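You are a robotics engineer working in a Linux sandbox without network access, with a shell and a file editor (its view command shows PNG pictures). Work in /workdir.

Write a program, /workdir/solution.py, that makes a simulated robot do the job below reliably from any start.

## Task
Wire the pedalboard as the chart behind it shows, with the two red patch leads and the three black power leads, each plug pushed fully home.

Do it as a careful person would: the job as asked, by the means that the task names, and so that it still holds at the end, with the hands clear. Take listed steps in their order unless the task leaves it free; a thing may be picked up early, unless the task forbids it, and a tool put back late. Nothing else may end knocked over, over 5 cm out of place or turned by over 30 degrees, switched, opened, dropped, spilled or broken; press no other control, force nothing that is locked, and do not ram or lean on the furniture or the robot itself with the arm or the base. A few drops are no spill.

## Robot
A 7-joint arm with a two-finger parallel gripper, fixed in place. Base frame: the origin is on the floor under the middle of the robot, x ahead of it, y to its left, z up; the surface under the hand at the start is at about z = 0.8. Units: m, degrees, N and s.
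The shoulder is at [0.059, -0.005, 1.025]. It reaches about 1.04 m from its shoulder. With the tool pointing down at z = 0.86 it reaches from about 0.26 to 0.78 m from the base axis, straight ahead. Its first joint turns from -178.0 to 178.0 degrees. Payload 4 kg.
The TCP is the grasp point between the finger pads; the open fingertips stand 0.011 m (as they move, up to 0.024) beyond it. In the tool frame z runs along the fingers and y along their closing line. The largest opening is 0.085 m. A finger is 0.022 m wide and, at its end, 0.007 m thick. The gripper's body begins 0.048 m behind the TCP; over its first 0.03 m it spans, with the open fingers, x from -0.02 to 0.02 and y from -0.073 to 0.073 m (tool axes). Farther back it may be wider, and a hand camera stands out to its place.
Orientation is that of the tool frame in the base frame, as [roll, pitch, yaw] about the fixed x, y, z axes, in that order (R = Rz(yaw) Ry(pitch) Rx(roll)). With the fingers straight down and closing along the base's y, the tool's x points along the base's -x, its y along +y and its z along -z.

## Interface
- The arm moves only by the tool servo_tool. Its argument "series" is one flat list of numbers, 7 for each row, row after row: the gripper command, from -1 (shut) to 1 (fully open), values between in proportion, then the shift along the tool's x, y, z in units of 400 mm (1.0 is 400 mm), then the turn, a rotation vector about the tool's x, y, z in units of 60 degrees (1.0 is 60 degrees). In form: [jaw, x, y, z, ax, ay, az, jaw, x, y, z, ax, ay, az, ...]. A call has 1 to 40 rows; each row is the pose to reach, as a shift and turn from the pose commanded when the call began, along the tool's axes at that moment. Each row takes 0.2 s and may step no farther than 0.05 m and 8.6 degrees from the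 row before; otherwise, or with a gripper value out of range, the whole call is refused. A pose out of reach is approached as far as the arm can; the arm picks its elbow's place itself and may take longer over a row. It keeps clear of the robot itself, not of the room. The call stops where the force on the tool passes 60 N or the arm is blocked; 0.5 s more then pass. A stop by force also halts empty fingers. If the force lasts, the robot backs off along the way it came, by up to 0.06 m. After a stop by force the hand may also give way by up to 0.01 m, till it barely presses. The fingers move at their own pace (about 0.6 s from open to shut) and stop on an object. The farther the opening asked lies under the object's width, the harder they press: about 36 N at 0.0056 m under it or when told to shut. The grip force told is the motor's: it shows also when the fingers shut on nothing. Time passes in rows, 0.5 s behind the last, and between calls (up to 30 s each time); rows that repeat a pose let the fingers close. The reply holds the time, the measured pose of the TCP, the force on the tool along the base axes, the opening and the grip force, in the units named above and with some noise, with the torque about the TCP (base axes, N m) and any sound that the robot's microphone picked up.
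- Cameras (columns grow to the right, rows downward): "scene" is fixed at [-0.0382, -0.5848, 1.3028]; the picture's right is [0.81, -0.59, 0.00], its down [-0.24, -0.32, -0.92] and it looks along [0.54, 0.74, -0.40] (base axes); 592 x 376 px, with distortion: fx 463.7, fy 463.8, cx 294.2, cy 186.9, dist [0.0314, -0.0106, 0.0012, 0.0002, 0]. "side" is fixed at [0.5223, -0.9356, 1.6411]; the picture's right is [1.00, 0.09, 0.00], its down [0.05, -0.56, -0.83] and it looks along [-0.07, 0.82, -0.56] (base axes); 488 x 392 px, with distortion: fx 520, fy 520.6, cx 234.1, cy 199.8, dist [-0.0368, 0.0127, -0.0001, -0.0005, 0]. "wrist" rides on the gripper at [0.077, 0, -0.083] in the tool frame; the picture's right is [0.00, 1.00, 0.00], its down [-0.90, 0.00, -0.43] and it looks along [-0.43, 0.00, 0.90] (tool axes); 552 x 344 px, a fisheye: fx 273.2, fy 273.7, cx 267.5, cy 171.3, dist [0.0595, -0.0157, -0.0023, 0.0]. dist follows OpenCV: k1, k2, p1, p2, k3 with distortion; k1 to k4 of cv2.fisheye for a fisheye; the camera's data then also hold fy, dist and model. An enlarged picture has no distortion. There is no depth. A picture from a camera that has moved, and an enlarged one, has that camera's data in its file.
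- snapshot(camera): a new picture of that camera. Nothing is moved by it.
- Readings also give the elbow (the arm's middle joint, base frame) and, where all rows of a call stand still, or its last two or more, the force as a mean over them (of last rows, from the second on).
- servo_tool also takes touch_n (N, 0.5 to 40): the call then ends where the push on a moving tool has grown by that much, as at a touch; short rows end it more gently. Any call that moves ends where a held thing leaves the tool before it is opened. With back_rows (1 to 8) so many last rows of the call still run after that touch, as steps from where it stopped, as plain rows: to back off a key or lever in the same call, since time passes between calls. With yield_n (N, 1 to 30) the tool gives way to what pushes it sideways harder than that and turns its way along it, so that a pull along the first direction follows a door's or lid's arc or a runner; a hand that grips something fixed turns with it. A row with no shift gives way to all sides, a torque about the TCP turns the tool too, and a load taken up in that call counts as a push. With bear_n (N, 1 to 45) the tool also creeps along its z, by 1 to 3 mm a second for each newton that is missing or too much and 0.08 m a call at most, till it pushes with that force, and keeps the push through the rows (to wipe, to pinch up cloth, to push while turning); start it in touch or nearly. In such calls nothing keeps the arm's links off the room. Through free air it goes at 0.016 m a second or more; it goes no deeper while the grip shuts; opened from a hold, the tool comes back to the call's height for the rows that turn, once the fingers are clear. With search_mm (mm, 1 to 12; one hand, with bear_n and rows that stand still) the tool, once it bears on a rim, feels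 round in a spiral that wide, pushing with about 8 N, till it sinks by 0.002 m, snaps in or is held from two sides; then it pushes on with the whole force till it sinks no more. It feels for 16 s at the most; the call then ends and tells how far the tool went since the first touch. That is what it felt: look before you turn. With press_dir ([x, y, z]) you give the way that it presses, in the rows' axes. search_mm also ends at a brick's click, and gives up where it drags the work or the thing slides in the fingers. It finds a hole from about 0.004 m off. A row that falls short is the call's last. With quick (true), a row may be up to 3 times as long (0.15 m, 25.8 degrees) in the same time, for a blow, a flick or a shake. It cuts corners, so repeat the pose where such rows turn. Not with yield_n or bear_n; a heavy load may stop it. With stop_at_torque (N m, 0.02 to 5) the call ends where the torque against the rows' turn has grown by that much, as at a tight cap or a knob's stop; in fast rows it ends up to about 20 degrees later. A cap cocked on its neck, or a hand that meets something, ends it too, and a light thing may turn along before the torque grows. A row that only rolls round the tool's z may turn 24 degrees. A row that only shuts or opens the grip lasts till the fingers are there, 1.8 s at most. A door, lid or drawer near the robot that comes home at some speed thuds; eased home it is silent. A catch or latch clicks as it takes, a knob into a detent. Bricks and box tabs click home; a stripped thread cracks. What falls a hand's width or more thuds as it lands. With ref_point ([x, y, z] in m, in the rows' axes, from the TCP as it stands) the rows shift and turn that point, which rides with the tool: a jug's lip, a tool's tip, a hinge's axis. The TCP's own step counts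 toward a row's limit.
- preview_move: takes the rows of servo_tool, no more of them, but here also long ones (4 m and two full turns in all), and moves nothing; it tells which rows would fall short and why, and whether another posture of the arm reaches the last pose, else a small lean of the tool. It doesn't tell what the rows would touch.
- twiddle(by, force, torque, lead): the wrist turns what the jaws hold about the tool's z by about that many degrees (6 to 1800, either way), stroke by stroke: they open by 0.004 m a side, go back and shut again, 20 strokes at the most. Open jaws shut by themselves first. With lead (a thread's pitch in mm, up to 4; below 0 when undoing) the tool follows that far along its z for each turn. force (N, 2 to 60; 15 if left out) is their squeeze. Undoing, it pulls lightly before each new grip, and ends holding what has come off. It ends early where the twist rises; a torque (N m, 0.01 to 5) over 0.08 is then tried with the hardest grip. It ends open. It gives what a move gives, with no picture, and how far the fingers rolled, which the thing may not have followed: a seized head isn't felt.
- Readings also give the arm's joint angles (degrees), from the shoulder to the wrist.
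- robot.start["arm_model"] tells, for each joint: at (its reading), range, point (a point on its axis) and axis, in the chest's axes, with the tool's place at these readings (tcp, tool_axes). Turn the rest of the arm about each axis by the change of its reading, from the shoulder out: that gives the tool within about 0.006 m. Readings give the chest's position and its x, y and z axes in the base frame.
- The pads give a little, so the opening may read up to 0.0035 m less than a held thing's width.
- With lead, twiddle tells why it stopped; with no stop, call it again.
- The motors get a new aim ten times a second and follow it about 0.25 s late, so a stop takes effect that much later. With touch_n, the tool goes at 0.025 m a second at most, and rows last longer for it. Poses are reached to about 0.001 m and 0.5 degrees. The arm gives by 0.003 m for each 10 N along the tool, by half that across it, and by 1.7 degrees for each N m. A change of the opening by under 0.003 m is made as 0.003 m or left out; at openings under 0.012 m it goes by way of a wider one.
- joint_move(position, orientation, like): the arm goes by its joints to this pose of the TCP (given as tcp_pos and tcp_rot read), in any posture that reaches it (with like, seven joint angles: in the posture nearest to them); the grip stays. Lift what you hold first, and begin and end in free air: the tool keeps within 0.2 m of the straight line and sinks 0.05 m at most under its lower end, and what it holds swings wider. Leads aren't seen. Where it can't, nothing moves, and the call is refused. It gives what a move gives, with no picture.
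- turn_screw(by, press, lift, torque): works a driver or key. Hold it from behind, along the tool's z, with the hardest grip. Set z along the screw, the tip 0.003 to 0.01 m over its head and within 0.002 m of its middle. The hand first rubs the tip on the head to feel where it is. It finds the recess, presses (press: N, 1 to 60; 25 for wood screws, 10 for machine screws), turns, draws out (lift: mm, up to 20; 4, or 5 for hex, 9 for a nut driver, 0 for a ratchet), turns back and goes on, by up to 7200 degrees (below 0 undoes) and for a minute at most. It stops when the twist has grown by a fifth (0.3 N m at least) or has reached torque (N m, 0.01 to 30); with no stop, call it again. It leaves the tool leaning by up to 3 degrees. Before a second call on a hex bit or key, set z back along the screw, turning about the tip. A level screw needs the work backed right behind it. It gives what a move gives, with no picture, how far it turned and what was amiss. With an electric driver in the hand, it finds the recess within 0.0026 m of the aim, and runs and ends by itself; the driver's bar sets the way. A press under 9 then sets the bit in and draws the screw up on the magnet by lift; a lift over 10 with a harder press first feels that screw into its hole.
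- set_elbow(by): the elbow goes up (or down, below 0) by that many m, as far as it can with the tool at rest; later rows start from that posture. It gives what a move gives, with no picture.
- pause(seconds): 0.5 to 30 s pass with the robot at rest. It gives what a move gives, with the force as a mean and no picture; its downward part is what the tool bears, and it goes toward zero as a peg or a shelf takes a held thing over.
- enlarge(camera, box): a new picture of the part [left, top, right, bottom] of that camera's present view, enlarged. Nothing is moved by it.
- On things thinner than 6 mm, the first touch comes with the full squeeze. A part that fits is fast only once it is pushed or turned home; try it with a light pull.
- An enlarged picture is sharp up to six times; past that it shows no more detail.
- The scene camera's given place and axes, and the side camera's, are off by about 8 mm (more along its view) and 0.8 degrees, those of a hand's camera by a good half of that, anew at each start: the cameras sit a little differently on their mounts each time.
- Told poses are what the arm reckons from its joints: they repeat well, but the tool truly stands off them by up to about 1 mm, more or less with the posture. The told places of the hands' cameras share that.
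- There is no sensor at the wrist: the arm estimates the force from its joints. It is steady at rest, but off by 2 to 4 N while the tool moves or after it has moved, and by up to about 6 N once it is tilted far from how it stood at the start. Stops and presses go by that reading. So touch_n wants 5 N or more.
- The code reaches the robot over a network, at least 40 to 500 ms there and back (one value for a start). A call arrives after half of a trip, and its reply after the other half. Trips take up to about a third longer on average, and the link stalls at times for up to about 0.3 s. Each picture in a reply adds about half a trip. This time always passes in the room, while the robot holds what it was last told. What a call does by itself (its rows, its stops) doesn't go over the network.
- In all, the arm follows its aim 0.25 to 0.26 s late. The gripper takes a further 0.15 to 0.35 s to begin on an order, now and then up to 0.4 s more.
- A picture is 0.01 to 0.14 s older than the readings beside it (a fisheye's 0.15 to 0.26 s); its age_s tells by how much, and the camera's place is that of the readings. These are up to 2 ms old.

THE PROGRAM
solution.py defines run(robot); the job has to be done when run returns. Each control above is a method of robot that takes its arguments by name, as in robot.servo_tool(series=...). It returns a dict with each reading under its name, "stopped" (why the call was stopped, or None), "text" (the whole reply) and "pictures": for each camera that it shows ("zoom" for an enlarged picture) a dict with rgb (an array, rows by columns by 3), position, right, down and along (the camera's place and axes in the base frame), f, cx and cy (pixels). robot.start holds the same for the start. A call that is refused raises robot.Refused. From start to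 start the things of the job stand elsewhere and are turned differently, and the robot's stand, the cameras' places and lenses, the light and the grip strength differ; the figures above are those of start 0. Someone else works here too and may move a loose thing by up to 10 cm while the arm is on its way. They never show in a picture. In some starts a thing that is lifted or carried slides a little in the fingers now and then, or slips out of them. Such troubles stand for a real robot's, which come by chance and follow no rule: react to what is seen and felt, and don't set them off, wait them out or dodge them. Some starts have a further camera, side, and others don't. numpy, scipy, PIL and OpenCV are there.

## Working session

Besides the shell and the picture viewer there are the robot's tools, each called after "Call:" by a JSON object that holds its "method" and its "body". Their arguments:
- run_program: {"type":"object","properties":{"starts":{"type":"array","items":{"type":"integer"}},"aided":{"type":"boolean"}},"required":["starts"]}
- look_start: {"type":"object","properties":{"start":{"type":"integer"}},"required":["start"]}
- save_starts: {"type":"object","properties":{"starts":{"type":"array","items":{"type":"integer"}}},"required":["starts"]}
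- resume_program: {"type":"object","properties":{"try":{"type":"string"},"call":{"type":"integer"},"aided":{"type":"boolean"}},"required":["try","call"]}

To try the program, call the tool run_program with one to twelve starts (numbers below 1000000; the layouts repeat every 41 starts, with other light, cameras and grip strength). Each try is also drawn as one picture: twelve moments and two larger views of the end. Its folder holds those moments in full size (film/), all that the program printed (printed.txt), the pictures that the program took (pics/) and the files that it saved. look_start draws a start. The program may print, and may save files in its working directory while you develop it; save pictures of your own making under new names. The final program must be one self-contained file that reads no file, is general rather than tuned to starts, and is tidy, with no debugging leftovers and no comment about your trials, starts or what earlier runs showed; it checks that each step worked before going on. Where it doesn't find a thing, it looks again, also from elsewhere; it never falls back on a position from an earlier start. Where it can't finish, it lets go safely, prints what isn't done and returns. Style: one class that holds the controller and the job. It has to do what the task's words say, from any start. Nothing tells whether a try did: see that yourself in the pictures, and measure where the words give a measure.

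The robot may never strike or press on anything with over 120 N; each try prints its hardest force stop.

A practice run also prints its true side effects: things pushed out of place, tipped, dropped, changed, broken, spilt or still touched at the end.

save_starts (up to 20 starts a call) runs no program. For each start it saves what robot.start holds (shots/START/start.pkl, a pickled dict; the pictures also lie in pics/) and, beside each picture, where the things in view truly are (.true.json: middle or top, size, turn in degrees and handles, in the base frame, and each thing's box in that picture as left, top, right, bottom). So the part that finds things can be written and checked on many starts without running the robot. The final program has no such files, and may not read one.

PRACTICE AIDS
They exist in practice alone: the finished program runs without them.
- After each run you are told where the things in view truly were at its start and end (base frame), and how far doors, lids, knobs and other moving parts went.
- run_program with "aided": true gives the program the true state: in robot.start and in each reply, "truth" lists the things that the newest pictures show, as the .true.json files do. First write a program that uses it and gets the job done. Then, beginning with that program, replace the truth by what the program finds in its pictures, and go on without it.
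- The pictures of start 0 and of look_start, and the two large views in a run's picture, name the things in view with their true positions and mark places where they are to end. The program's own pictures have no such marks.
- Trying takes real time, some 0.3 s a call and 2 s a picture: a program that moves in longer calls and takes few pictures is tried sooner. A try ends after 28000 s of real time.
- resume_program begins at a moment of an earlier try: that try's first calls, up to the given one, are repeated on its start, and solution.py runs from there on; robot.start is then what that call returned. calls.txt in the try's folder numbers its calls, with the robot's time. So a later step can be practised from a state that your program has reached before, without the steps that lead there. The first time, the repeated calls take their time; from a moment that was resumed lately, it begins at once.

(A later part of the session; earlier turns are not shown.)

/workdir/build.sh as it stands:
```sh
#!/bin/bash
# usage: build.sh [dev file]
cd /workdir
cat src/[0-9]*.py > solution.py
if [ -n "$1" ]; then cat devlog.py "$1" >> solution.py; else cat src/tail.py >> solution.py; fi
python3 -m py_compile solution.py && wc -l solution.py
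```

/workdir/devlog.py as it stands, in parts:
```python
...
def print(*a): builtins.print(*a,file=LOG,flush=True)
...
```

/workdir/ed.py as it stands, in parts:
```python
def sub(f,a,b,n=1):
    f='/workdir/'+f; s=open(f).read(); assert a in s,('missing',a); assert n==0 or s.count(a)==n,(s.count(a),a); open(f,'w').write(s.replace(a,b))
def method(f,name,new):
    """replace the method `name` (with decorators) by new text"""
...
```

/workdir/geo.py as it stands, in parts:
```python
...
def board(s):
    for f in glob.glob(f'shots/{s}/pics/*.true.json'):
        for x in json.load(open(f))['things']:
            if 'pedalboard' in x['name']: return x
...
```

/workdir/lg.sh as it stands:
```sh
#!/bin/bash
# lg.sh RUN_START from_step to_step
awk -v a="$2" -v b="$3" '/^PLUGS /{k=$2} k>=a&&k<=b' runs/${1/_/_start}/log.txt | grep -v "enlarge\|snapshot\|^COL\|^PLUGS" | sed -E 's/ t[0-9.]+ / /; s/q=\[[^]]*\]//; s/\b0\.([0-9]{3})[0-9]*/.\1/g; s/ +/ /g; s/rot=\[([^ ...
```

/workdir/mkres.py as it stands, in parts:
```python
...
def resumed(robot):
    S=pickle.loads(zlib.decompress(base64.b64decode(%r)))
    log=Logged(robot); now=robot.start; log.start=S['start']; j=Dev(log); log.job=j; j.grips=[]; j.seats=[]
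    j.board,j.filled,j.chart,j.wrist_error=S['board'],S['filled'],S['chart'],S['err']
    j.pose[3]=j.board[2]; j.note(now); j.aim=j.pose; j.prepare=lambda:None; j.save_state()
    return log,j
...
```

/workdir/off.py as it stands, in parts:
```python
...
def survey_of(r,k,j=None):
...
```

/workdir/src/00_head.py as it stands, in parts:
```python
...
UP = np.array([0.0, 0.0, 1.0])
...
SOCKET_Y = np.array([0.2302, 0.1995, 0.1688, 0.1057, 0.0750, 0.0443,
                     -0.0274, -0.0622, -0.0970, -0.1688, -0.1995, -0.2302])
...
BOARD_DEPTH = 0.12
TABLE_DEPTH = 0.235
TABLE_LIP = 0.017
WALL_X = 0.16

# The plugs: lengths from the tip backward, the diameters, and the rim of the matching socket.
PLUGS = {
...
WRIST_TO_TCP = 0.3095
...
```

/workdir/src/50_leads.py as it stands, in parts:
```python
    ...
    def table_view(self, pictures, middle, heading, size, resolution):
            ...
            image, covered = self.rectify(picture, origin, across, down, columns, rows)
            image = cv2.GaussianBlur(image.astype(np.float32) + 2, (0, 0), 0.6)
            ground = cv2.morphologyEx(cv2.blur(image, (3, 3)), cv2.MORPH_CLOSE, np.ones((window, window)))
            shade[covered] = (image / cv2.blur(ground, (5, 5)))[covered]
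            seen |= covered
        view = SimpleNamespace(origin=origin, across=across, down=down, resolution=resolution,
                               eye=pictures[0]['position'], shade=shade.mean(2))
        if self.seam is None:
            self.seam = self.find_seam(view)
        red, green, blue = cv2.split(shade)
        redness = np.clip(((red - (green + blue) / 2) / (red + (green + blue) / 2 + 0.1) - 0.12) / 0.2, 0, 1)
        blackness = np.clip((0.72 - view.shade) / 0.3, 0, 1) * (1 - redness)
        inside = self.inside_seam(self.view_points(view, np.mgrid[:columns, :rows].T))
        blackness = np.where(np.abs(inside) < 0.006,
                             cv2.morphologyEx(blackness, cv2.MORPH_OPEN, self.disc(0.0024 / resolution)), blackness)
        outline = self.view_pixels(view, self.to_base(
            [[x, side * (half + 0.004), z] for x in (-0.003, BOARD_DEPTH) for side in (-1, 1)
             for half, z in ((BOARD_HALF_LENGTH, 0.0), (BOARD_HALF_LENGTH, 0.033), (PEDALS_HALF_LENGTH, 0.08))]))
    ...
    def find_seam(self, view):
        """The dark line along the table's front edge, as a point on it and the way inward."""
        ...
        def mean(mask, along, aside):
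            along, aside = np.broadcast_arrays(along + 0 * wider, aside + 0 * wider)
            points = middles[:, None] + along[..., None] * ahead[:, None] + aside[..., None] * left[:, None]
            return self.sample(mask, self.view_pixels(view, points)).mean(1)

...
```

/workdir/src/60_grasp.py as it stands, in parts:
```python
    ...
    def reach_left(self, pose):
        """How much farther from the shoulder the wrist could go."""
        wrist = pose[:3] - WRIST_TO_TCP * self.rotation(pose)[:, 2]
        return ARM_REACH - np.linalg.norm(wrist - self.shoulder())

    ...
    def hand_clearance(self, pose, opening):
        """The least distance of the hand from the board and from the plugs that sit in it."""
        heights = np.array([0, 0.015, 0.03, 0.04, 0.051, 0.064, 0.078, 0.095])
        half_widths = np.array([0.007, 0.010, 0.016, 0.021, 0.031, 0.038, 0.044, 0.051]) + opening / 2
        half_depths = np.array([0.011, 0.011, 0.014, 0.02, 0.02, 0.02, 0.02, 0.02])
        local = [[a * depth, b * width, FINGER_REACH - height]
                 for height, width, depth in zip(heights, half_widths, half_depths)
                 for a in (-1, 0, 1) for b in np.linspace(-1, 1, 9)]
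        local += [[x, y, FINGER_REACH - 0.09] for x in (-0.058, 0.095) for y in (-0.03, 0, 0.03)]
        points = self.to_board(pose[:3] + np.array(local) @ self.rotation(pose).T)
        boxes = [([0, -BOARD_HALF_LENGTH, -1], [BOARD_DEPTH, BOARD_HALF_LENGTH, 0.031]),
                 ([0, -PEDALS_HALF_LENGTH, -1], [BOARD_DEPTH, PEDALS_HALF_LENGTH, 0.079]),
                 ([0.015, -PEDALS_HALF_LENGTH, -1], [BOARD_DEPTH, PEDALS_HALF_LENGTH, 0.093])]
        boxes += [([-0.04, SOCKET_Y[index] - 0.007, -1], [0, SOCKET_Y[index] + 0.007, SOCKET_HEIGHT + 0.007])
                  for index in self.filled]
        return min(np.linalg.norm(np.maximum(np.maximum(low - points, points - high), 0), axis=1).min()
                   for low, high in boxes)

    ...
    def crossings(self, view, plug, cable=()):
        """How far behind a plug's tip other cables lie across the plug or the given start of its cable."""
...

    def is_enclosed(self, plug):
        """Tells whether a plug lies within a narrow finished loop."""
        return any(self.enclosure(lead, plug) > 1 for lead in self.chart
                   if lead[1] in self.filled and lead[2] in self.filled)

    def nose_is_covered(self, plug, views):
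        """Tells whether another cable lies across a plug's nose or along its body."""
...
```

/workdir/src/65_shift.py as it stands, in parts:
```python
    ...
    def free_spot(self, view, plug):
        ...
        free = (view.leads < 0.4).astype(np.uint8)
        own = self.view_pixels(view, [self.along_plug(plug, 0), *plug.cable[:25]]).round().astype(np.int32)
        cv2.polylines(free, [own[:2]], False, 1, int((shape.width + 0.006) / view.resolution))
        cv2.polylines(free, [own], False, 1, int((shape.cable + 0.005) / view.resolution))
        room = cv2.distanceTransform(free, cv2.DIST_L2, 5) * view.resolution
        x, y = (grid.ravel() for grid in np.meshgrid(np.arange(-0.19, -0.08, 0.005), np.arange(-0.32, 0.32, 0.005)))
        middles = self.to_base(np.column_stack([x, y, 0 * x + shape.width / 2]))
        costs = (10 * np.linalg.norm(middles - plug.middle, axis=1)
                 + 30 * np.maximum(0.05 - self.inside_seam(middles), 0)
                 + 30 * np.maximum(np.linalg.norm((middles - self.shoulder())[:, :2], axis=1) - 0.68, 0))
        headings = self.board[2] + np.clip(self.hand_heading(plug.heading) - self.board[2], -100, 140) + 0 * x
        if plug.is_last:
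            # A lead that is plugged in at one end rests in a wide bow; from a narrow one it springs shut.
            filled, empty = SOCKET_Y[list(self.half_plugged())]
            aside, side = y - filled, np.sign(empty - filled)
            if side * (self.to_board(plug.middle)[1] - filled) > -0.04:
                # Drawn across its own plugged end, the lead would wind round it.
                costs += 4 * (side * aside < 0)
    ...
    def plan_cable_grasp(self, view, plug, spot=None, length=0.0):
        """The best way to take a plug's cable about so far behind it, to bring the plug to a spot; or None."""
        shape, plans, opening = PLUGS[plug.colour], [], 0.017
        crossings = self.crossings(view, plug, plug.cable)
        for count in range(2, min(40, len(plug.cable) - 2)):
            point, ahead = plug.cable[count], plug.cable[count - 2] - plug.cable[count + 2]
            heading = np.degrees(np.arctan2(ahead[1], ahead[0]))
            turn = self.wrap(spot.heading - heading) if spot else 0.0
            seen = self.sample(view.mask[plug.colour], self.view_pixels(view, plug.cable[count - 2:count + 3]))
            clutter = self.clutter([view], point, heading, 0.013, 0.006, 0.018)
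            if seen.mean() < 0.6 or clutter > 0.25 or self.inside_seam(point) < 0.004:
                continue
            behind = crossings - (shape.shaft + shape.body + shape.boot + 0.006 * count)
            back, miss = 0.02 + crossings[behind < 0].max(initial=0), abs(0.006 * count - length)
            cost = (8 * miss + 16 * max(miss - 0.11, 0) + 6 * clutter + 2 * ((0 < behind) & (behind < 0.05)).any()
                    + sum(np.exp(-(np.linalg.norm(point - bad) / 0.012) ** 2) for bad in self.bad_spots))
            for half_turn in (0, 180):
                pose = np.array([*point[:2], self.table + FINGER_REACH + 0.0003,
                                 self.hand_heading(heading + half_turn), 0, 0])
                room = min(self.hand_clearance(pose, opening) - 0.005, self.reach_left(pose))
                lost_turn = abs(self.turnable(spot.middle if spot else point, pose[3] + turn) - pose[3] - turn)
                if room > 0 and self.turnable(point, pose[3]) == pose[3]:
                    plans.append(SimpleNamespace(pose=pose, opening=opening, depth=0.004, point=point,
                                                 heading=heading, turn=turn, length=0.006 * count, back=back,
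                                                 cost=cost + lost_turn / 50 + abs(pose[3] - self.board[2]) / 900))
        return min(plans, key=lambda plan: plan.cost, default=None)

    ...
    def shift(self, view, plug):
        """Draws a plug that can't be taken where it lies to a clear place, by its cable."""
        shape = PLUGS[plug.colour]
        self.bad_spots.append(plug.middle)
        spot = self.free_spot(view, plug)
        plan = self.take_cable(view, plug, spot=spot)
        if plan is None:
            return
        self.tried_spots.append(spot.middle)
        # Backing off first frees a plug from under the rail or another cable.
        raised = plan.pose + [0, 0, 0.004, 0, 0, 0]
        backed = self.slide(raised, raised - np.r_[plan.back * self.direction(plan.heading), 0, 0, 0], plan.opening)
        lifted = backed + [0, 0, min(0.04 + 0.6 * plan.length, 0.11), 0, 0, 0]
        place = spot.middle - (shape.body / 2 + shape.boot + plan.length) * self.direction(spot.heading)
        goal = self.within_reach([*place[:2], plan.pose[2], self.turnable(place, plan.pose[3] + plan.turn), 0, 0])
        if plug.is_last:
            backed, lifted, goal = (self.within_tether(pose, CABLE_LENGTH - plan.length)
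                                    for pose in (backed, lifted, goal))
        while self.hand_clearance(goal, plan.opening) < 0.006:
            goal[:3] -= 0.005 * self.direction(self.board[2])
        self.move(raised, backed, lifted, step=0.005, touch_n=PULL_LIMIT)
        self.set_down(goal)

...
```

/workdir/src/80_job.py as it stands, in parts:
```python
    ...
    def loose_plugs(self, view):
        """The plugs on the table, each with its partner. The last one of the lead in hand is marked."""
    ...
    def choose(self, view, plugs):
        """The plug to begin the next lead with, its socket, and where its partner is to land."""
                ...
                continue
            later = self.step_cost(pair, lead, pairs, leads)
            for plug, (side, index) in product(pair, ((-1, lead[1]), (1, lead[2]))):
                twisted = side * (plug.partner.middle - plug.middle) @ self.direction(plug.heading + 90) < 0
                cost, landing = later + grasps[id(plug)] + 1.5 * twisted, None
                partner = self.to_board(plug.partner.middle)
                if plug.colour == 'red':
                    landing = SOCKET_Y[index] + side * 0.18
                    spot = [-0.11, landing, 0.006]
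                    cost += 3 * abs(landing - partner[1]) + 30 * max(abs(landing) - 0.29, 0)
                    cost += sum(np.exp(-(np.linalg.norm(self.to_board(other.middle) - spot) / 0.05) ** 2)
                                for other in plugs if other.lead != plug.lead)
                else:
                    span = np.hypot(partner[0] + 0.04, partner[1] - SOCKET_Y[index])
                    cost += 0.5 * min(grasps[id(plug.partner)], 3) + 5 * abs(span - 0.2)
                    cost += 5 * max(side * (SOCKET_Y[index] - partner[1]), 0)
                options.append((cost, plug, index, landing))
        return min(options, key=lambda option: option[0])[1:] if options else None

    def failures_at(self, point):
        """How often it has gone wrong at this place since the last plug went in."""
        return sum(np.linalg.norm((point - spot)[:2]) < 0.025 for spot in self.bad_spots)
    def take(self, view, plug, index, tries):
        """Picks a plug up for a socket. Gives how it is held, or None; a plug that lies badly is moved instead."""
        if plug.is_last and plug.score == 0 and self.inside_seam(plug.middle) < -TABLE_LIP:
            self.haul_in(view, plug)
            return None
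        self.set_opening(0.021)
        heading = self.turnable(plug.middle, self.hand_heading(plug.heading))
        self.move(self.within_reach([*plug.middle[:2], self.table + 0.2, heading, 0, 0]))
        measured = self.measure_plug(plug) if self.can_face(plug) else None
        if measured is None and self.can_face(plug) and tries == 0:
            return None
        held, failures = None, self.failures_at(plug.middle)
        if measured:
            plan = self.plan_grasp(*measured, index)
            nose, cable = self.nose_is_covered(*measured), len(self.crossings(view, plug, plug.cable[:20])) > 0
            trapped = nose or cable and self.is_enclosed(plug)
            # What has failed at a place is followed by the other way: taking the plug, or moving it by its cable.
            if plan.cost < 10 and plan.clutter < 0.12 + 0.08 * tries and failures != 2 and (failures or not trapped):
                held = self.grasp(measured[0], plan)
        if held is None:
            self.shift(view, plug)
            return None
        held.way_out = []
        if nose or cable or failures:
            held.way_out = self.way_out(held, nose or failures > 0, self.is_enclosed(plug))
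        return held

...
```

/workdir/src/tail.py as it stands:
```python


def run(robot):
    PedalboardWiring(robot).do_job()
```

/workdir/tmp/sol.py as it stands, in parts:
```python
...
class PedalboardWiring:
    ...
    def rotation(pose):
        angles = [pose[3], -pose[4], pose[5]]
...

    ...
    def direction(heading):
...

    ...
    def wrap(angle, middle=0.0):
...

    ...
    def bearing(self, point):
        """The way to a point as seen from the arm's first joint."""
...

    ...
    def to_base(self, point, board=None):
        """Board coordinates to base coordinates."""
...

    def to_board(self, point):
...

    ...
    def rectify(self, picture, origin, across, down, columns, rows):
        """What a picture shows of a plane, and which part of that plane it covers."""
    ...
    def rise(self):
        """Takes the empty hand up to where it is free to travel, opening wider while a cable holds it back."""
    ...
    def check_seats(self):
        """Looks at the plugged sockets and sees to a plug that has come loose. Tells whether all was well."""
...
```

View /workdir/tmp/g.png

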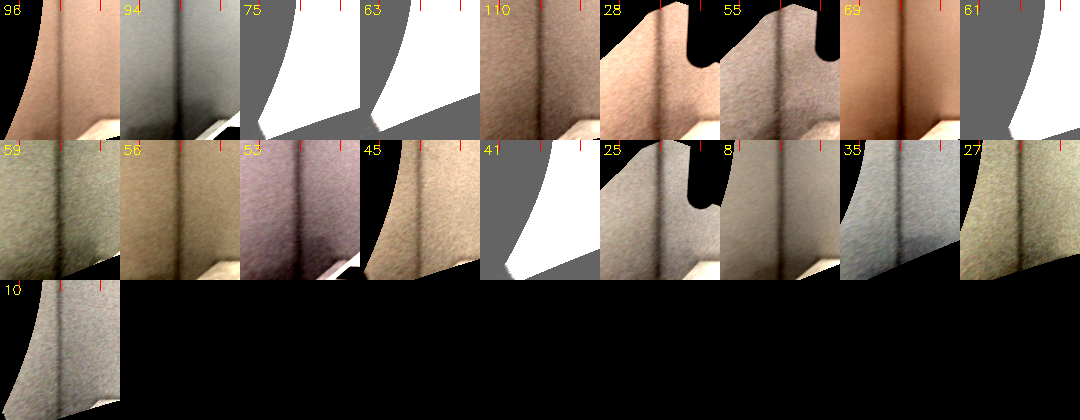

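```bash
cd /workdir && python3 - <<'E'
from ed import *
sub('src/00_head.py',"TABLE_DEPTH = 0.235\n","TABLE_DEPTH = 0.235\nTABLE_WIDTH = 0.795\n")
sub('src/00_head.py',"WALL_X = 0.16\n","WALL_X = 0.16\nSIDE_WALL_GAP = 0.1\n")
sub('src/50_leads.py',"            self.seam = self.find_seam(view)\n","            self.seam = self.centred(pictures, *self.find_seam(view))\n")
method('src/50_leads.py','inside_seam','''
    def centred(self, pictures, point, inward):
        """The seam with its point halfway between the steps in brightness at the table's two ends."""
        left, steps, width = np.cross(UP, inward), np.zeros(1094), round(TABLE_WIDTH / 0.001)
        for picture in pictures:
            image, covered = self.rectify(picture, point + 0.02 * inward - 0.55 * left,
                                          0.001 * left, 0.002 * inward, 1100, 90)
            grey = np.log(image.mean(2) + 5)
            step = (grey[:, 6:] - grey[:, :-6]) * (covered[:, 6:] & covered[:, :-6])
            steps = np.maximum(steps, np.abs(np.median(step, axis=0)))
        steps = np.convolve(steps, np.ones(9), 'same')
        right_end = 0.001 * (steps[width:] * steps[:-width]).argmax() - 0.547
        return point + (right_end + TABLE_WIDTH / 2) * left, inward

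    def inside_seam(self, points):
        return (points - self.seam[0]) @ self.seam[1]

    def inside_ends(self, points):
        return TABLE_WIDTH / 2 - np.abs((points - self.seam[0]) @ np.cross(UP, self.seam[1]))
''')
method('src/60_grasp.py','within_reach','''
    def wall_room(self, pose):
        """The least distance of the hand and the wrist from a wall beside either end of the table."""
        if self.seam is None:
            return np.inf
        parts = np.array([[0.08, 0, -0.083], [0, 0.05, -0.06], [0, -0.05, -0.06], [0, 0, -WRIST_TO_TCP]])
        radii = np.array([0.025, 0.023, 0.023, 0.07])
        return (self.inside_ends(pose[:3] + parts @ self.rotation(pose).T) + SIDE_WALL_GAP - radii).min()

    def within_reach(self, pose):
        """The pose, drawn in if it is too near a side wall or the arm is too short for it."""
        pose = np.array(pose, float)
        while self.wall_room(pose) < 0.008:
            pose[:3] -= 0.003 * np.sign(self.to_board(pose)[1]) * self.direction(self.board[2] + 90)
        while self.reach_left(pose) < 0.015:
            pose[:3] -= 0.005 * self.direction(self.bearing(pose))
        return pose
''')
sub('src/60_grasp.py','''        """The least distance of the hand from the board and from the plugs that sit in it."""''','''        """The least distance of the hand from the board, the plugs that sit in it and the side walls."""''')
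sub('src/60_grasp.py','''        return min(np.linalg.norm(np.maximum(np.maximum(low - points, points - high), 0), axis=1).min()
                   for low, high in boxes)''','''        gaps = [np.linalg.norm(np.maximum(np.maximum(low - points, points - high), 0), axis=1).min()
                for low, high in boxes]
        return min(*gaps, self.wall_room(pose))''')
sub('src/65_shift.py','''                 + 30 * np.maximum(0.05 - self.inside_seam(middles), 0)
''','''                 + 30 * np.maximum(0.05 - np.minimum(self.inside_seam(middles), self.inside_ends(middles)), 0)
''')
sub('src/65_shift.py','''            if seen.mean() < 0.6 or clutter > 0.25 or self.inside_seam(point) < 0.004:
''','''            if seen.mean() < 0.6 or clutter > 0.25 or self.inside_seam(point) < 0.004:
''')
sub('src/65_shift.py','''        while self.hand_clearance(goal, plan.opening) < 0.006:
            goal[:3] -= 0.005 * self.direction(self.board[2])
''','''        while self.hand_clearance(goal, plan.opening) < 0.006 and self.to_board(goal)[0] > -0.15:
            goal[:3] -= 0.005 * self.direction(self.board[2])
''')
sub('src/80_job.py','''                    spot = [-0.11, landing, 0.006]
                    cost += 3 * abs(landing - partner[1]) + 30 * max(abs(landing) - 0.29, 0)
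                    cost += sum(np.exp(-(np.linalg.norm(self.to_board(other.middle) - spot) / 0.05) ** 2)
''','''                    spot = self.to_base([-0.11, landing, 0.006])
                    cost += 3 * abs(landing - partner[1]) + 30 * max(0.07 - self.inside_ends(spot), 0)
                    cost += sum(np.exp(-(np.linalg.norm(other.middle - spot) / 0.05) ** 2)
''')
sub('src/80_job.py','''                    cost += 5 * max(side * (SOCKET_Y[index] - partner[1]), 0)
''','''                    cost += 5 * max(side * (SOCKET_Y[index] - partner[1]), 0)
                    margin = self.inside_seam(plug.partner.middle)
                    if margin < self.inside_seam(plug.middle):
                        # The partner swings toward the table's edge, and far if the plug has to be drawn out.
                        cost += 30 * max(0.03 - margin, 0) + 2 * self.cable_is_crossed(view, plug)
''')
sub('src/80_job.py',"self.nose_is_covered(*measured), len(self.crossings(view, plug, plug.cable[:20])) > 0","self.nose_is_covered(*measured), self.cable_is_crossed(view, plug)")
sub('src/60_grasp.py','''    def is_enclosed(self, plug):''','''    def cable_is_crossed(self, view, plug):
        return len(self.crossings(view, plug, plug.cable[:20])) > 0

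    def is_enclosed(self, plug):''')
E
cat > t_c2.py <<'E'
from off import *
for a in sys.argv[1:]:
    r,k=a.split(':'); j,view,V=survey_of(r,1); 
    if k!='1': j,view,V=survey_of(r,int(k),j)
    P=j.loose_plugs(view); c=j.choose(view,P)
    print(a,'ends %.3f'%(j.to_board(j.seam[0])[1]+0.3975),c[0].colour,j.to_board(c[0].middle)[:2].round(2),round(j.wrap(c[0].heading-j.board[2])),c[1:],'p',j.to_board(c[0].partner.middle)[:2].round(2))
E
python3 t_c2.py 035_79:3 035_63:11 035_75:12 035_94:1 032_59:1 032_61:1 035_110:11 035_96:1
```

```text
035_79:3 ends 0.412 black [-0.18  0.09] 89 (4, None) p [-0.13  0.09]
035_63:11 ends 0.377 black [-0.19  0.06] 94 (4, None) p [-0.1   0.05]
035_75:12 ends 0.372 black [-0.11  0.19] -92 (1, None) p [-0.22  0.21]
035_94:1 ends 0.340 red [-0.1   0.05] -82 (3, np.float64(0.2857)) p [-0.05  0.05]
032_59:1 ends 0.327 red [-0.06  0.06] -103 (2, np.float64(-0.011199999999999988)) p [-0.1   0.07]
032_61:1 ends 0.451 red [-0.1  0.2] -75 (3, np.float64(0.2857)) p [-0.06  0.21]
035_110:11 ends 0.411 black [-0.21  0.2 ] -97 (6, None) p [-0.17  0.16]
035_96:1 ends 0.412 red [-0.05  0.05] -70 (2, np.float64(-0.011199999999999988)) p [-0.09  0.03]
```

```bash
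cd /workdir && grep -H "^SEAT" runs/03[235]*/log.txt | cut -c6-; tail -3 runs/032_start53/log.txt | cut -c1-100; grep -c ^PLUGS runs/032_start53/log.txt; cat > tmp/x2.py <<'E'
def run(robot):
    log,j=resumed(robot); j.filled={i:0 for l in j.chart for i in l[1:]}
    for _ in range(4):
        if j.check_seats(): break
    j.rise(); print('DONE',len(j.filled),log.n)
E
python3 mkres.py 032_53 10 tmp/x2.py
```

```text
032_start53/log.txt:SEAT 1:1.2
032_start55/log.txt:SEAT 8:1.2
032_start55/log.txt:SEAT 2:0.6
032_start55/log.txt:SEAT 8:1.4
032_start61/log.txt:SEAT 4:0.8
033_start55/log.txt:SEAT 8:1.4
033_start55/log.txt:SEAT 8:1.0
  #396 enlarge {'camera': 'wrist', 'box': [207, 187, 332, 207]} ['stopped', 'text', '4.33 times; it 
  #397 t844.3 servo7  b=[-0.0598 -0.2004  0.2503] rot=[-179.8, 0.1, -138.5] F=[0.3, 0.0, -0.6] op=0.
DONE 10 397
11
1888 solution.py
call 337
```

Call:
{"method": "resume_program", "body": {"try": "032_start53", "call": 397}}

```text
start 53: the program ran to its end; ended at 877 s after 19 calls; force stops 0; side effects: none; picture: runs/037_start53/film.png
truly, at the start (base frame, m): red patch lead middle [0.216, 0.576, 0.803]; patch plug middle [0.288, 0.481, 0.807], turned 148.0 degrees; patch plug middle [0.32, 0.517, 0.807], turned -142.0 degrees; red patch lead middle [0.502, 0.318, 0.804]; patch plug middle [0.389, 0.358, 0.807], turned -120.0 degrees; patch plug middle [0.414, 0.399, 0.807], turned -122.0 degrees; black power lead middle [0.113, 0.586, 0.802]; power plug middle [0.164, 0.486, 0.805], turned -151.0 degrees; power plug middle [0.201, 0.516, 0.805], turned 135.0 degrees; black power lead middle [0.355, 0.321, 0.802]; power plug middle [0.259, 0.378, 0.805], turned -144.0 degrees; power plug middle [0.292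, 0.413, 0.805], turned 60.0 degrees; black power lead middle [0.534, 0.236, 0.802]; power plug middle [0.442, 0.297, 0.805], turned -144.0 degrees; power plug middle [0.475, 0.332, 0.805], turned 63.0 degrees
truly, at the end (base frame, m): red patch lead middle [0.208, 0.543, 0.826]; patch plug middle [0.313, 0.596, 0.849], turned -63.0 degrees; patch plug middle [0.271, 0.643, 0.849], turned 134.0 degrees; red patch lead middle [0.348, 0.403, 0.83]; patch plug middle [0.354, 0.549, 0.849], turned 129.0 degrees; patch plug middle [0.494, 0.389, 0.849], turned 129.0 degrees; black power lead middle [0.254, 0.516, 0.825]; power plug middle [0.395, 0.491, 0.849], turned -140.0 degrees; power plug middle [0.245, 0.661, 0.849], turned 138.0 degrees; black power lead middle [0.297, 0.448, 0.825]; power plug middle [0.328, 0.567, 0.849], turned -46.0 degrees; power plug middle [0.419, 0.464, 0.849], turned 8.0 degrees; black power lead middle [0.395, 0.333, 0.825]; power plug middle [0.442, 0.438, 0.849], turned 121.0 degrees; power plug middle [0.51, 0.361, 0.849], turned 127.0 degrees; pedalboard middle [0.432, 0.559, 0.845], turned -49.0 degrees
```

```bash
cd /workdir && ./lg.sh 037_53 0 99 170; python3 - <<'E'
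import numpy as np
c=np.array([0.432,0.559]);h=np.radians(41.7)
for p in [(0.245,0.661),(0.395,0.491),(0.328,0.567),(0.419,0.464),(0.442,0.438),(0.51,0.361)]:
    d=np.array(p)-c; print(round(d@[np.cos(h),np.sin(h)],4),round(d@[-np.sin(h),np.cos(h)],4))
E
cat runs/037_start53/log.txt | cut -c1-210 | grep -v enlarge | sed -E 's/q=\[[^]]*\]//; s/.press_dir.*\]\}//' | cut -c1-150
```

```text
 #1 s15 b=[-.059 .200 .140] r-138.5 F=[-0.6, -0.9, -1.1] op=.085 {'mean force': [-0.6, -0.74, -0.78]}
SEAT 1:1.2
NOTE RESEAT 1
GRASP err (array([618.6, 334.8, 849. ]), 0) pose [0. 0.] op .019
 #3 s6 b=[-.019 .199 .130] r-139.1 F=[0.5, -1.3, 1.3] op=.020 {'mean force': [0.54, -1.17, 1.26]}
 #4 s12 {T10} b=[-.019 .199 .076] r-138.6 F=[-0.3, -0.2, 0.5] op=.020 
 #5 s9 {T6} b=[-.019 0.2 .069] r-138.6 F=[-0.5, -1.0, -0.7] op=.020 
 #6 s2 b=[-.019 .199 .069 ] r-138.6 F=[-0.9, -0.2, -0.7] op=.010 {'mean force': [-0.6, -0.48, -0.88]}
HELD namespace(colour='black', tip=array([-.027, 0. , .019]), lean=0, opening=.010, taken_at=array([ .239, .655, .869 , 41.4 , -0.2 , 0. ]))
 #7 s7 {'bear_n': 10, 'press_dir': [-.999, -.002, -.003], 'ref_point': [-.027, 0.0, .019]} b=[-.017 .199 .068] r-138.5 F=[-5.5, -8.4, 1.4] op=.010 {'mean force': [-5.01, 
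 #8 s4 {'bear_n': 17, 'press_dir': [-.999, -.003, -.012], 'ref_point': [-.027, 0.0, .019]} b=[-.017 .200 .068] r-138.7 F=[-8.2, -13.4, 1.3] op=.010 
PUSH >9.9
 #9 s5 {'bear_n': 2, 'press_dir': [-.999, -.000, -.019], 'ref_point': [-.027, 0.0, .019]} b=[-.017 0.2 .068] r-138.9 F=[-2.2, -1.9, -0.8] op=.010 {'mean force': [-2.81, -
 #10 s2 b=[-.017 .199 .069] r-138.9 F=[0.5, -0.1, 0.3] op=.019 {'mean force': [-0.44, -0.52, -0.63]}
 #11 s15 {T7.0} b=[-.021 .196 .130] r-138.9 F=[-0.1, -1.2, -1.5] op=.019 
 #12 s6 b=[-.060 .199 0.14 ] r-138.5 F=[0.4, 0.6, 0.1] op=.085 {'mean force': [0.47, 0.49, -0.14]}
 #14 s8 b=[-0.06 .075 .140] r-138.6 F=[0.0, 0.3, -0.9] op=.085 {'mean force': [0.28, 0.14, -0.87]}
 #16 s8 b=[-0.06 -.061 .139] r-138.6 F=[-1.1, -0.6, -0.9] op=.085 {'mean force': [-0.8, -0.81, -0.59]}
 #18 s8 b=[-0.06 -.199 .139] r-138.6 F=[-0.3, 0.3, -0.4] op=.085 {'mean force': [-0.05, -0.17, -0.33]}
DONE 10 19
-0.0718 0.2006
-0.0729 -0.0262
-0.0723 0.0752
-0.0729 -0.0623
-0.073 -0.097
-0.0735 -0.1997
  #1 t848.0 servo15  b=[-0.0596  0.2002  0.1408] rot=[179.9, 0.1, -138.5] F=[-0.6, -0.9, -1.1] op=0.0851   {'mean force': [-0.6, -0.74, -0.78]}
SEAT 1:1.2
NOTE RESEAT 1
GRASP err (array([618.6, 334.8, 849. ]), 0) pose [0. 0.] op 0.019999999999999997
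  #3 t850.1 servo6  b=[-0.0194  0.1992  0.1304] rot=[179.8, 0.0, -139.1] F=[0.5, -1.3, 1.3] op=0.0201   {'mean force': [0.54, -1.17, 1.26]}
  #4 t853.2 servo12 {'touch_n': 10} b=[-0.0196  0.1997  0.0766] rot=[179.8, 0.0, -138.6] F=[-0.3, -0.2, 0.5] op=0.0201   
  #5 t855.6 servo9 {'touch_n': 6} b=[-0.0194  0.2     0.0697] rot=[179.8, 0.0, -138.6] F=[-0.5, -1.0, -0.7] op=0.0201   
  #6 t857.1 servo2  b=[-0.0194  0.1994  0.069 ] rot=[180.0, -0.2, -138.6] F=[-0.9, -0.2, -0.7] op=0.0109   {'mean force': [-0.6, -0.48, -0.88]}
HELD namespace(colour='black', tip=array([-0.0278,  0.    ,  0.0199]), lean=0, opening=0.0109, taken_at=array([ 0.2398,  0.6559,  0.869 , 41.4   , -0.
  #7 t859.1 servo7 {'bear_n': 10,  b=[-0.0177  0.1998  0.0689]
  #8 t860.6 servo4 {'bear_n': 17,  b=[-0.0175  0.2001  0.0689] 
PUSH >9.9
  #9 t862.2 servo5 {'bear_n': 2,  b=[-0.0178  0.2     0.0685] r
  #10 t863.7 servo2  b=[-0.017   0.1994  0.0693] rot=[180.0, -0.2, -138.9] F=[0.5, -0.1, 0.3] op=0.0195   {'mean force': [-0.44, -0.52, -0.63]}
  #11 t867.3 servo15 {'touch_n': 7.0} b=[-0.021   0.1962  0.1306] rot=[180.0, -0.2, -138.9] F=[-0.1, -1.2, -1.5] op=0.0195   
  #12 t869.2 servo6  b=[-0.0601  0.1991  0.14  ] rot=[-179.7, 0.2, -138.5] F=[0.4, 0.6, 0.1] op=0.0851   {'mean force': [0.47, 0.49, -0.14]}
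  #14 t871.7 servo8  b=[-0.06    0.0751  0.1402] rot=[-179.9, 0.0, -138.6] F=[0.0, 0.3, -0.9] op=0.0851   {'mean force': [0.28, 0.14, -0.87]}
  #16 t874.2 servo8  b=[-0.06   -0.0619  0.1395] rot=[-179.8, 0.0, -138.6] F=[-1.1, -0.6, -0.9] op=0.0851   {'mean force': [-0.8, -0.81, -0.59]}
  #18 t876.8 servo8  b=[-0.06   -0.1999  0.1397] rot=[-180.0, 0.1, -138.6] F=[-0.3, 0.3, -0.4] op=0.0851   {'mean force': [-0.05, -0.17, -0.33]}
DONE 10 19
```

```bash
cd /workdir && ./build.sh d5.py
```

```text
1873 solution.py
```

Call:
{"method": "run_program", "body": {"starts": [42,46,48,60,62,65,67,70]}}

```text
start 42: the program ran to its end; ended at 962 s after 431 calls; force stops 0; side effects: none; picture: runs/038_start42/film.png
truly, at the start (base frame, m): red patch lead middle [0.268, 0.468, 0.803]; patch plug middle [0.321, 0.361, 0.807], turned 138.0 degrees; patch plug middle [0.359, 0.391, 0.807], turned -152.0 degrees; red patch lead middle [0.6, 0.155, 0.803]; patch plug middle [0.495, 0.213, 0.807], turned -148.0 degrees; patch plug middle [0.526, 0.25, 0.807], turned -156.0 degrees; black power lead middle [0.159, 0.457, 0.802]; power plug middle [0.192, 0.35, 0.805], turned -162.0 degrees; power plug middle [0.234, 0.373, 0.805], turned 50.0 degrees; black power lead middle [0.414, 0.184, 0.802]; power plug middle [0.311, 0.227, 0.805], turned -133.0 degrees; power plug middle [0.339, 0.266, 0.805], turned 77.0 degrees; black power lead middle [0.585, 0.056, 0.802]; power plug middle [0.479, 0.09, 0.805], turned -129.0 degrees; power plug middle [0.503, 0.132, 0.805], turned 82.0 degrees; pedalboard middle [0.541, 0.387, 0.845], turned -41.0 degrees
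truly, at the end (base frame, m): red patch lead middle [0.329, 0.34, 0.83]; patch plug middle [0.42, 0.411, 0.849], turned 150.0 degrees; patch plug middle [0.373, 0.453, 0.849], turned -51.0 degrees; red patch lead middle [0.479, 0.223, 0.828]; patch plug middle [0.466, 0.369, 0.849], turned -39.0 degrees; patch plug middle [0.625, 0.228, 0.849], turned 135.0 degrees; black power lead middle [0.377, 0.387, 0.854]; power plug middle [0.514, 0.317, 0.849], turned -44.0 degrees; power plug middle [0.345, 0.468, 0.849], turned 138.0 degrees; black power lead middle [0.422, 0.262, 0.825]; power plug middle [0.438, 0.385, 0.849], turned -33.0 degrees; power plug middle [0.54, 0.293, 0.849], turned 119.0 degrees; black power lead middle [0.536, 0.156, 0.826]; power plug middle [0.567, 0.27, 0.849], turned -30.0 degrees; power plug middle [0.643, 0.201, 0.849], turned 126.0 degrees; pedalboard middle [0.542, 0.389, 0.845], turned -42.0 degrees

start 46: the program ran to its end; ended at 907 s after 401 calls; force stops 0; side effects: none; picture: runs/038_start46/film.png
truly, at the start (base frame, m): red patch lead middle [0.276, 0.64, 0.803]; patch plug middle [0.322, 0.53, 0.807], turned 134.0 degrees; patch plug middle [0.361, 0.557, 0.807], turned -156.0 degrees; red patch lead middle [0.538, 0.42, 0.803]; patch plug middle [0.418, 0.424, 0.807], turned -120.0 degrees; patch plug middle [0.429, 0.471, 0.807], turned -128.0 degrees; black power lead middle [0.125, 0.622, 0.802]; power plug middle [0.196, 0.536, 0.805], turned 60.0 degrees; power plug middle [0.226, 0.574, 0.805], turned -144.0 degrees; black power lead middle [0.327, 0.351, 0.802]; power plug middle [0.251, 0.433, 0.805], turned 71.0 degrees; power plug middle [0.292, 0.457, 0.805], turned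 42.0 degrees; black power lead middle [0.593, 0.185, 0.802]; power plug middle [0.497, 0.242, 0.805], turned -142.0 degrees; power plug middle [0.53, 0.277, 0.805], turned 69.0 degrees
truly, at the end (base frame, m): red patch lead middle [0.287, 0.54, 0.826]; patch plug middle [0.39, 0.598, 0.849], turned -80.0 degrees; patch plug middle [0.346, 0.643, 0.849], turned 139.0 degrees; red patch lead middle [0.436, 0.408, 0.828]; patch plug middle [0.433, 0.553, 0.849], turned -12.0 degrees; patch plug middle [0.582, 0.402, 0.849], turned 132.0 degrees; black power lead middle [0.331, 0.516, 0.834]; power plug middle [0.478, 0.497, 0.849], turned -53.0 degrees; power plug middle [0.319, 0.66, 0.849], turned -78.0 degrees; black power lead middle [0.383, 0.448, 0.826]; power plug middle [0.406, 0.57, 0.849], turned -40.0 degrees; power plug middle [0.503, 0.473, 0.849], turned 46.0 degrees; black power lead middle [0.488, 0.338, 0.825]; power plug middle [0.527, 0.447, 0.849], turned 21.0 degrees; power plug middle [0.599, 0.374, 0.849], turned 132.0 degrees; pedalboard middle [0.51, 0.568, 0.845], turned -45.0 degrees

start 48: the program ran to its end; ended at 1061 s after 524 calls; force stops 0; side effects: none; picture: runs/038_start48/film.png
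truly, at the start (base frame, m): red patch lead middle [0.341, 0.458, 0.803]; patch plug middle [0.374, 0.343, 0.807], turned 30.0 degrees; patch plug middle [0.416, 0.365, 0.807], turned -161.0 degrees; red patch lead middle [0.544, 0.098, 0.803]; patch plug middle [0.484, 0.203, 0.807], turned 176.0 degrees; patch plug middle [0.53, 0.215, 0.807], turned 48.0 degrees; black power lead middle [0.165, 0.5, 0.802]; power plug middle [0.172, 0.389, 0.805], turned -176.0 degrees; power plug middle [0.218, 0.402, 0.805], turned 141.0 degrees; black power lead middle [0.429, 0.128, 0.802]; power plug middle [0.373, 0.224, 0.805], turned -173.0 degrees; power plug middle [0.419, 0.239, 0.805], turned 31.0 degrees; black power lead middle [0.524, 0.008, 0.802]; power plug middle [0.456, 0.097, 0.806], turned -16.0 degrees; power plug middle [0.499, 0.118, 0.805], turned 30.0 degrees
truly, at the end (base frame, m): red patch lead middle [0.303, 0.393, 0.828]; patch plug middle [0.411, 0.424, 0.849], turned 141.0 degrees; patch plug middle [0.366, 0.468, 0.849], turned -42.0 degrees; red patch lead middle [0.464, 0.234, 0.826]; patch plug middle [0.455, 0.381, 0.849], turned 99.0 degrees; patch plug middle [0.608, 0.233, 0.849], turned 133.0 degrees; black power lead middle [0.356, 0.381, 0.825]; power plug middle [0.501, 0.326, 0.849], turned -47.0 degrees; power plug middle [0.338, 0.485, 0.848], turned 152.0 degrees; black power lead middle [0.402, 0.285, 0.827]; power plug middle [0.428, 0.397, 0.849], turned -34.0 degrees; power plug middle [0.527, 0.302, 0.849], turned 136.0 degrees; black power lead middle [0.516, 0.165, 0.826]; power plug middle [0.552, 0.277, 0.849], turned -40.0 degrees; power plug middle [0.625, 0.206, 0.849], turned -22.0 degrees; pedalboard middle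 [0.532, 0.397, 0.845], turned -44.0 degrees

start 60: the program ran to its end; ended at 1419 s after 626 calls; force stops 0; side effects: none; picture: runs/038_start60/film.png
truly, at the start (base frame, m): red patch lead middle [0.306, 0.468, 0.803]; patch plug middle [0.382, 0.376, 0.807], turned 150.0 degrees; patch plug middle [0.412, 0.413, 0.807], turned -140.0 degrees; red patch lead middle [0.558, 0.211, 0.803]; patch plug middle [0.457, 0.273, 0.807], turned -150.0 degrees; patch plug middle [0.49, 0.308, 0.807], turned -157.0 degrees; black power lead middle [0.186, 0.53, 0.802]; power plug middle [0.204, 0.419, 0.805], turned -169.0 degrees; power plug middle [0.248, 0.437, 0.805], turned 117.0 degrees; black power lead middle [0.39, 0.27, 0.802]; power plug middle [0.3, 0.337, 0.805], turned -150.0 degrees; power plug middle [0.337, 0.368, 0.805], turned 54.0 degrees; black power lead middle [0.535, 0.044, 0.801]; power plug middle [0.498, 0.149, 0.805], turned 7.0 degrees; power plug middle [0.546, 0.155, 0.805], turned 7.0 degrees; pedalboard middle [0.54, 0.451, 0.845], turned -46.0 degrees
truly, at the end (base frame, m): red patch lead middle [0.324, 0.502, 0.854]; patch plug middle [0.42, 0.482, 0.849], turned -46.0 degrees; patch plug middle [0.376, 0.527, 0.849], turned -46.0 degrees; red patch lead middle [0.465, 0.292, 0.827]; patch plug middle [0.463, 0.437, 0.849], turned -39.0 degrees; patch plug middle [0.611, 0.285, 0.849], turned 132.0 degrees; black power lead middle [0.368, 0.451, 0.856]; power plug middle [0.507, 0.381, 0.849], turned 134.0 degrees; power plug middle [0.349, 0.545, 0.849], turned 135.0 degrees; black power lead middle [0.414, 0.333, 0.826]; power plug middle [0.436, 0.455, 0.849], turned -21.0 degrees; power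 plug middle [0.532, 0.356, 0.849], turned 132.0 degrees; black power lead middle [0.516, 0.222, 0.826]; power plug middle [0.556, 0.331, 0.849], turned -41.0 degrees; power plug middle [0.627, 0.257, 0.849], turned 130.0 degrees; pedalboard middle [0.541, 0.451, 0.845], turned -46.0 degrees

start 62: the program ran to its end; ended at 785 s after 380 calls; force stops 0; side effects: none; picture: runs/038_start62/film.png
truly, at the start (base frame, m): red patch lead middle [0.225, 0.52, 0.803]; patch plug middle [0.278, 0.413, 0.807], turned 138.0 degrees; patch plug middle [0.316, 0.443, 0.807], turned -152.0 degrees; red patch lead middle [0.494, 0.243, 0.803]; patch plug middle [0.403, 0.32, 0.807], turned -155.0 degrees; patch plug middle [0.44, 0.35, 0.807], turned -170.0 degrees; black power lead middle [0.032, 0.603, 0.802]; power plug middle [0.096, 0.511, 0.805], turned 58.0 degrees; power plug middle [0.128, 0.546, 0.805], turned -143.0 degrees; black power lead middle [0.34, 0.313, 0.802]; power plug middle [0.231, 0.334, 0.805], turned -117.0 degrees; power plug middle [0.248, 0.379, 0.805], turned 81.0 degrees; black power lead middle [0.446, 0.111, 0.802]; power plug middle [0.369, 0.193, 0.805], turned -158.0 degrees; power plug middle [0.411, 0.218, 0.805], turned 52.0 degrees
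truly, at the end (base frame, m): red patch lead middle [0.21, 0.464, 0.826]; patch plug middle [0.312, 0.524, 0.849], turned -47.0 degrees; patch plug middle [0.267, 0.567, 0.849], turned 141.0 degrees; red patch lead middle [0.362, 0.335, 0.83]; patch plug middle [0.357, 0.48, 0.849], turned 131.0 degrees; patch plug middle [0.509, 0.332, 0.849], turned 134.0 degrees; black power lead middle [0.258, 0.437, 0.835]; power plug middle [0.403, 0.426, 0.849], turned 148.0 degrees; power plug middle [0.239, 0.584, 0.849], turned 138.0 degrees; black power lead middle [0.306, 0.377, 0.825]; power plug middle [0.329, 0.497, 0.849], turned -40.0 degrees; power plug middle [0.428, 0.401, 0.849], turned 121.0 degrees; black power lead middle [0.418, 0.265, 0.826]; power plug middle [0.453, 0.377, 0.849], turned -38.0 degrees; power plug middle [0.527, 0.306, 0.849], turned -13.0 degrees; pedalboard middle [0.433, 0.497, 0.845], turned -44.0 degrees

start 65: the program ran to its end; ended at 959 s after 429 calls; force stops 0; side effects: none; picture: runs/038_start65/film.png
truly, at the start (base frame, m): red patch lead middle [0.287, 0.639, 0.803]; patch plug middle [0.337, 0.531, 0.807], turned 136.0 degrees; patch plug middle [0.375, 0.559, 0.807], turned -154.0 degrees; red patch lead middle [0.579, 0.269, 0.803]; patch plug middle [0.504, 0.362, 0.807], turned -170.0 degrees; patch plug middle [0.546, 0.384, 0.807], turned -174.0 degrees; black power lead middle [0.109, 0.669, 0.802]; power plug middle [0.134, 0.56, 0.805], turned -174.0 degrees; power plug middle [0.177, 0.581, 0.805], turned -162.0 degrees; black power lead middle [0.351, 0.312, 0.802]; power plug middle [0.289, 0.405, 0.806], turned 22.0 degrees; power plug middle [0.333, 0.422, 0.806],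 turned 22.0 degrees; black power lead middle [0.552, 0.179, 0.802]; power plug middle [0.465, 0.248, 0.805], turned -152.0 degrees; power plug middle [0.502, 0.278, 0.805], turned 54.0 degrees
truly, at the end (base frame, m): red patch lead middle [0.317, 0.542, 0.826]; patch plug middle [0.42, 0.599, 0.849], turned -50.0 degrees; patch plug middle [0.376, 0.645, 0.849], turned 136.0 degrees; red patch lead middle [0.462, 0.409, 0.827]; patch plug middle [0.463, 0.554, 0.849], turned 128.0 degrees; patch plug middle [0.609, 0.4, 0.849], turned 131.0 degrees; black power lead middle [0.361, 0.517, 0.832]; power plug middle [0.506, 0.497, 0.848], turned -79.0 degrees; power plug middle [0.35, 0.662, 0.849], turned -55.0 degrees; black power lead middle [0.41, 0.45, 0.825]; power plug middle [0.436, 0.571, 0.849], turned -34.0 degrees; power plug middle [0.53, 0.472, 0.849], turned -35.0 degrees; black power lead middle [0.515, 0.336, 0.825]; power plug middle [0.555, 0.446, 0.849], turned -40.0 degrees; power plug middle [0.625, 0.372, 0.849], turned 123.0 degrees; pedalboard middle [0.54, 0.567, 0.845], turned -47.0 degrees

start 67: the program ran to its end; ended at 1347 s after 523 calls; force stops 0; side effects: none; picture: runs/038_start67/film.png
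truly, at the start (base frame, m): red patch lead middle [0.307, 0.477, 0.803]; patch plug middle [0.344, 0.364, 0.807], turned 129.0 degrees; patch plug middle [0.385, 0.387, 0.807], turned -161.0 degrees; red patch lead middle [0.508, 0.124, 0.804]; patch plug middle [0.461, 0.234, 0.807], turned 11.0 degrees; patch plug middle [0.508, 0.244, 0.807], turned 11.0 degrees; black power lead middle [0.189, 0.434, 0.802]; power plug middle [0.246, 0.338, 0.805], turned -148.0 degrees; power plug middle [0.281, 0.371, 0.805], turned 138.0 degrees; black power lead middle [0.424, 0.18, 0.802]; power plug middle [0.366, 0.245, 0.805], turned -134.0 degrees; power plug middle [0.394, 0.284, 0.805], turned 85.0 degrees; black power lead middle [0.569, 0.063, 0.803]; power plug middle [0.471, 0.113, 0.808], turned 53.0 degrees; power plug middle [0.494, 0.146, 0.806], turned -131.0 degrees; pedalboard middle [0.522, 0.415, 0.845], turned -44.0 degrees
truly, at the end (base frame, m): red patch lead middle [0.301, 0.383, 0.826]; patch plug middle [0.402, 0.443, 0.849], turned -90.0 degrees; patch plug middle [0.357, 0.487, 0.849], turned 139.0 degrees; red patch lead middle [0.458, 0.25, 0.826]; patch plug middle [0.446, 0.4, 0.849], turned -41.0 degrees; patch plug middle [0.599, 0.252, 0.849], turned 133.0 degrees; black power lead middle [0.347, 0.357, 0.833]; power plug middle [0.492, 0.345, 0.849], turned -55.0 degrees; power plug middle [0.329, 0.503, 0.849], turned 137.0 degrees; black power lead middle [0.512, 0.223, 0.831]; power plug middle [0.543, 0.296, 0.849], turned 125.0 degrees; power plug middle [0.616, 0.225, 0.849], turned 134.0 degrees; black power lead middle [0.446, 0.295, 0.838]; power plug middle [0.419, 0.416, 0.849], turned 137.0 degrees; power plug middle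 [0.518, 0.321, 0.849], turned 137.0 degrees; pedalboard middle [0.523, 0.416, 0.845], turned -44.0 degrees

start 70: the program ran to its end; ended at 955 s after 405 calls; force stops 0; side effects: none; picture: runs/038_start70/film.png
truly, at the start (base frame, m): red patch lead middle [0.324, 0.55, 0.803]; patch plug middle [0.377, 0.443, 0.807], turned 138.0 degrees; patch plug middle [0.414, 0.473, 0.807], turned -152.0 degrees; red patch lead middle [0.601, 0.273, 0.803]; patch plug middle [0.495, 0.327, 0.807], turned -146.0 degrees; patch plug middle [0.525, 0.365, 0.807], turned -154.0 degrees; black power lead middle [0.16, 0.556, 0.802]; power plug middle [0.229, 0.468, 0.805], turned -140.0 degrees; power plug middle [0.259, 0.505, 0.805], turned 146.0 degrees; black power lead middle [0.395, 0.326, 0.802]; power plug middle [0.295, 0.376, 0.805], turned -139.0 degrees; power plug middle [0.326, 0.414, 0.805], turned 64.0 degrees; black power lead middle [0.546, 0.161, 0.802]; power plug middle [0.464, 0.238, 0.805], turned -154.0 degrees; power plug middle [0.504, 0.265, 0.805], turned 54.0 degrees
truly, at the end (base frame, m): red patch lead middle [0.322, 0.483, 0.826]; patch plug middle [0.428, 0.535, 0.849], turned -51.0 degrees; patch plug middle [0.386, 0.582, 0.849], turned 138.0 degrees; red patch lead middle [0.467, 0.342, 0.828]; patch plug middle [0.47, 0.489, 0.849], turned -45.0 degrees; patch plug middle [0.612, 0.331, 0.849], turned 130.0 degrees; black power lead middle [0.369, 0.452, 0.834]; power plug middle [0.512, 0.431, 0.849], turned 142.0 degrees; power plug middle [0.36, 0.6, 0.849], turned 133.0 degrees; black power lead middle [0.414, 0.387, 0.825]; power plug middle [0.443, 0.507, 0.849], turned -44.0 degrees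; power plug middle [0.535, 0.405, 0.849], turned -27.0 degrees; black power lead middle [0.516, 0.27, 0.826]; power plug middle [0.559, 0.379, 0.849], turned -39.0 degrees; power plug middle [0.628, 0.303, 0.849], turned 119.0 degrees; pedalboard middle [0.547, 0.5, 0.845], turned -48.0 degrees
```

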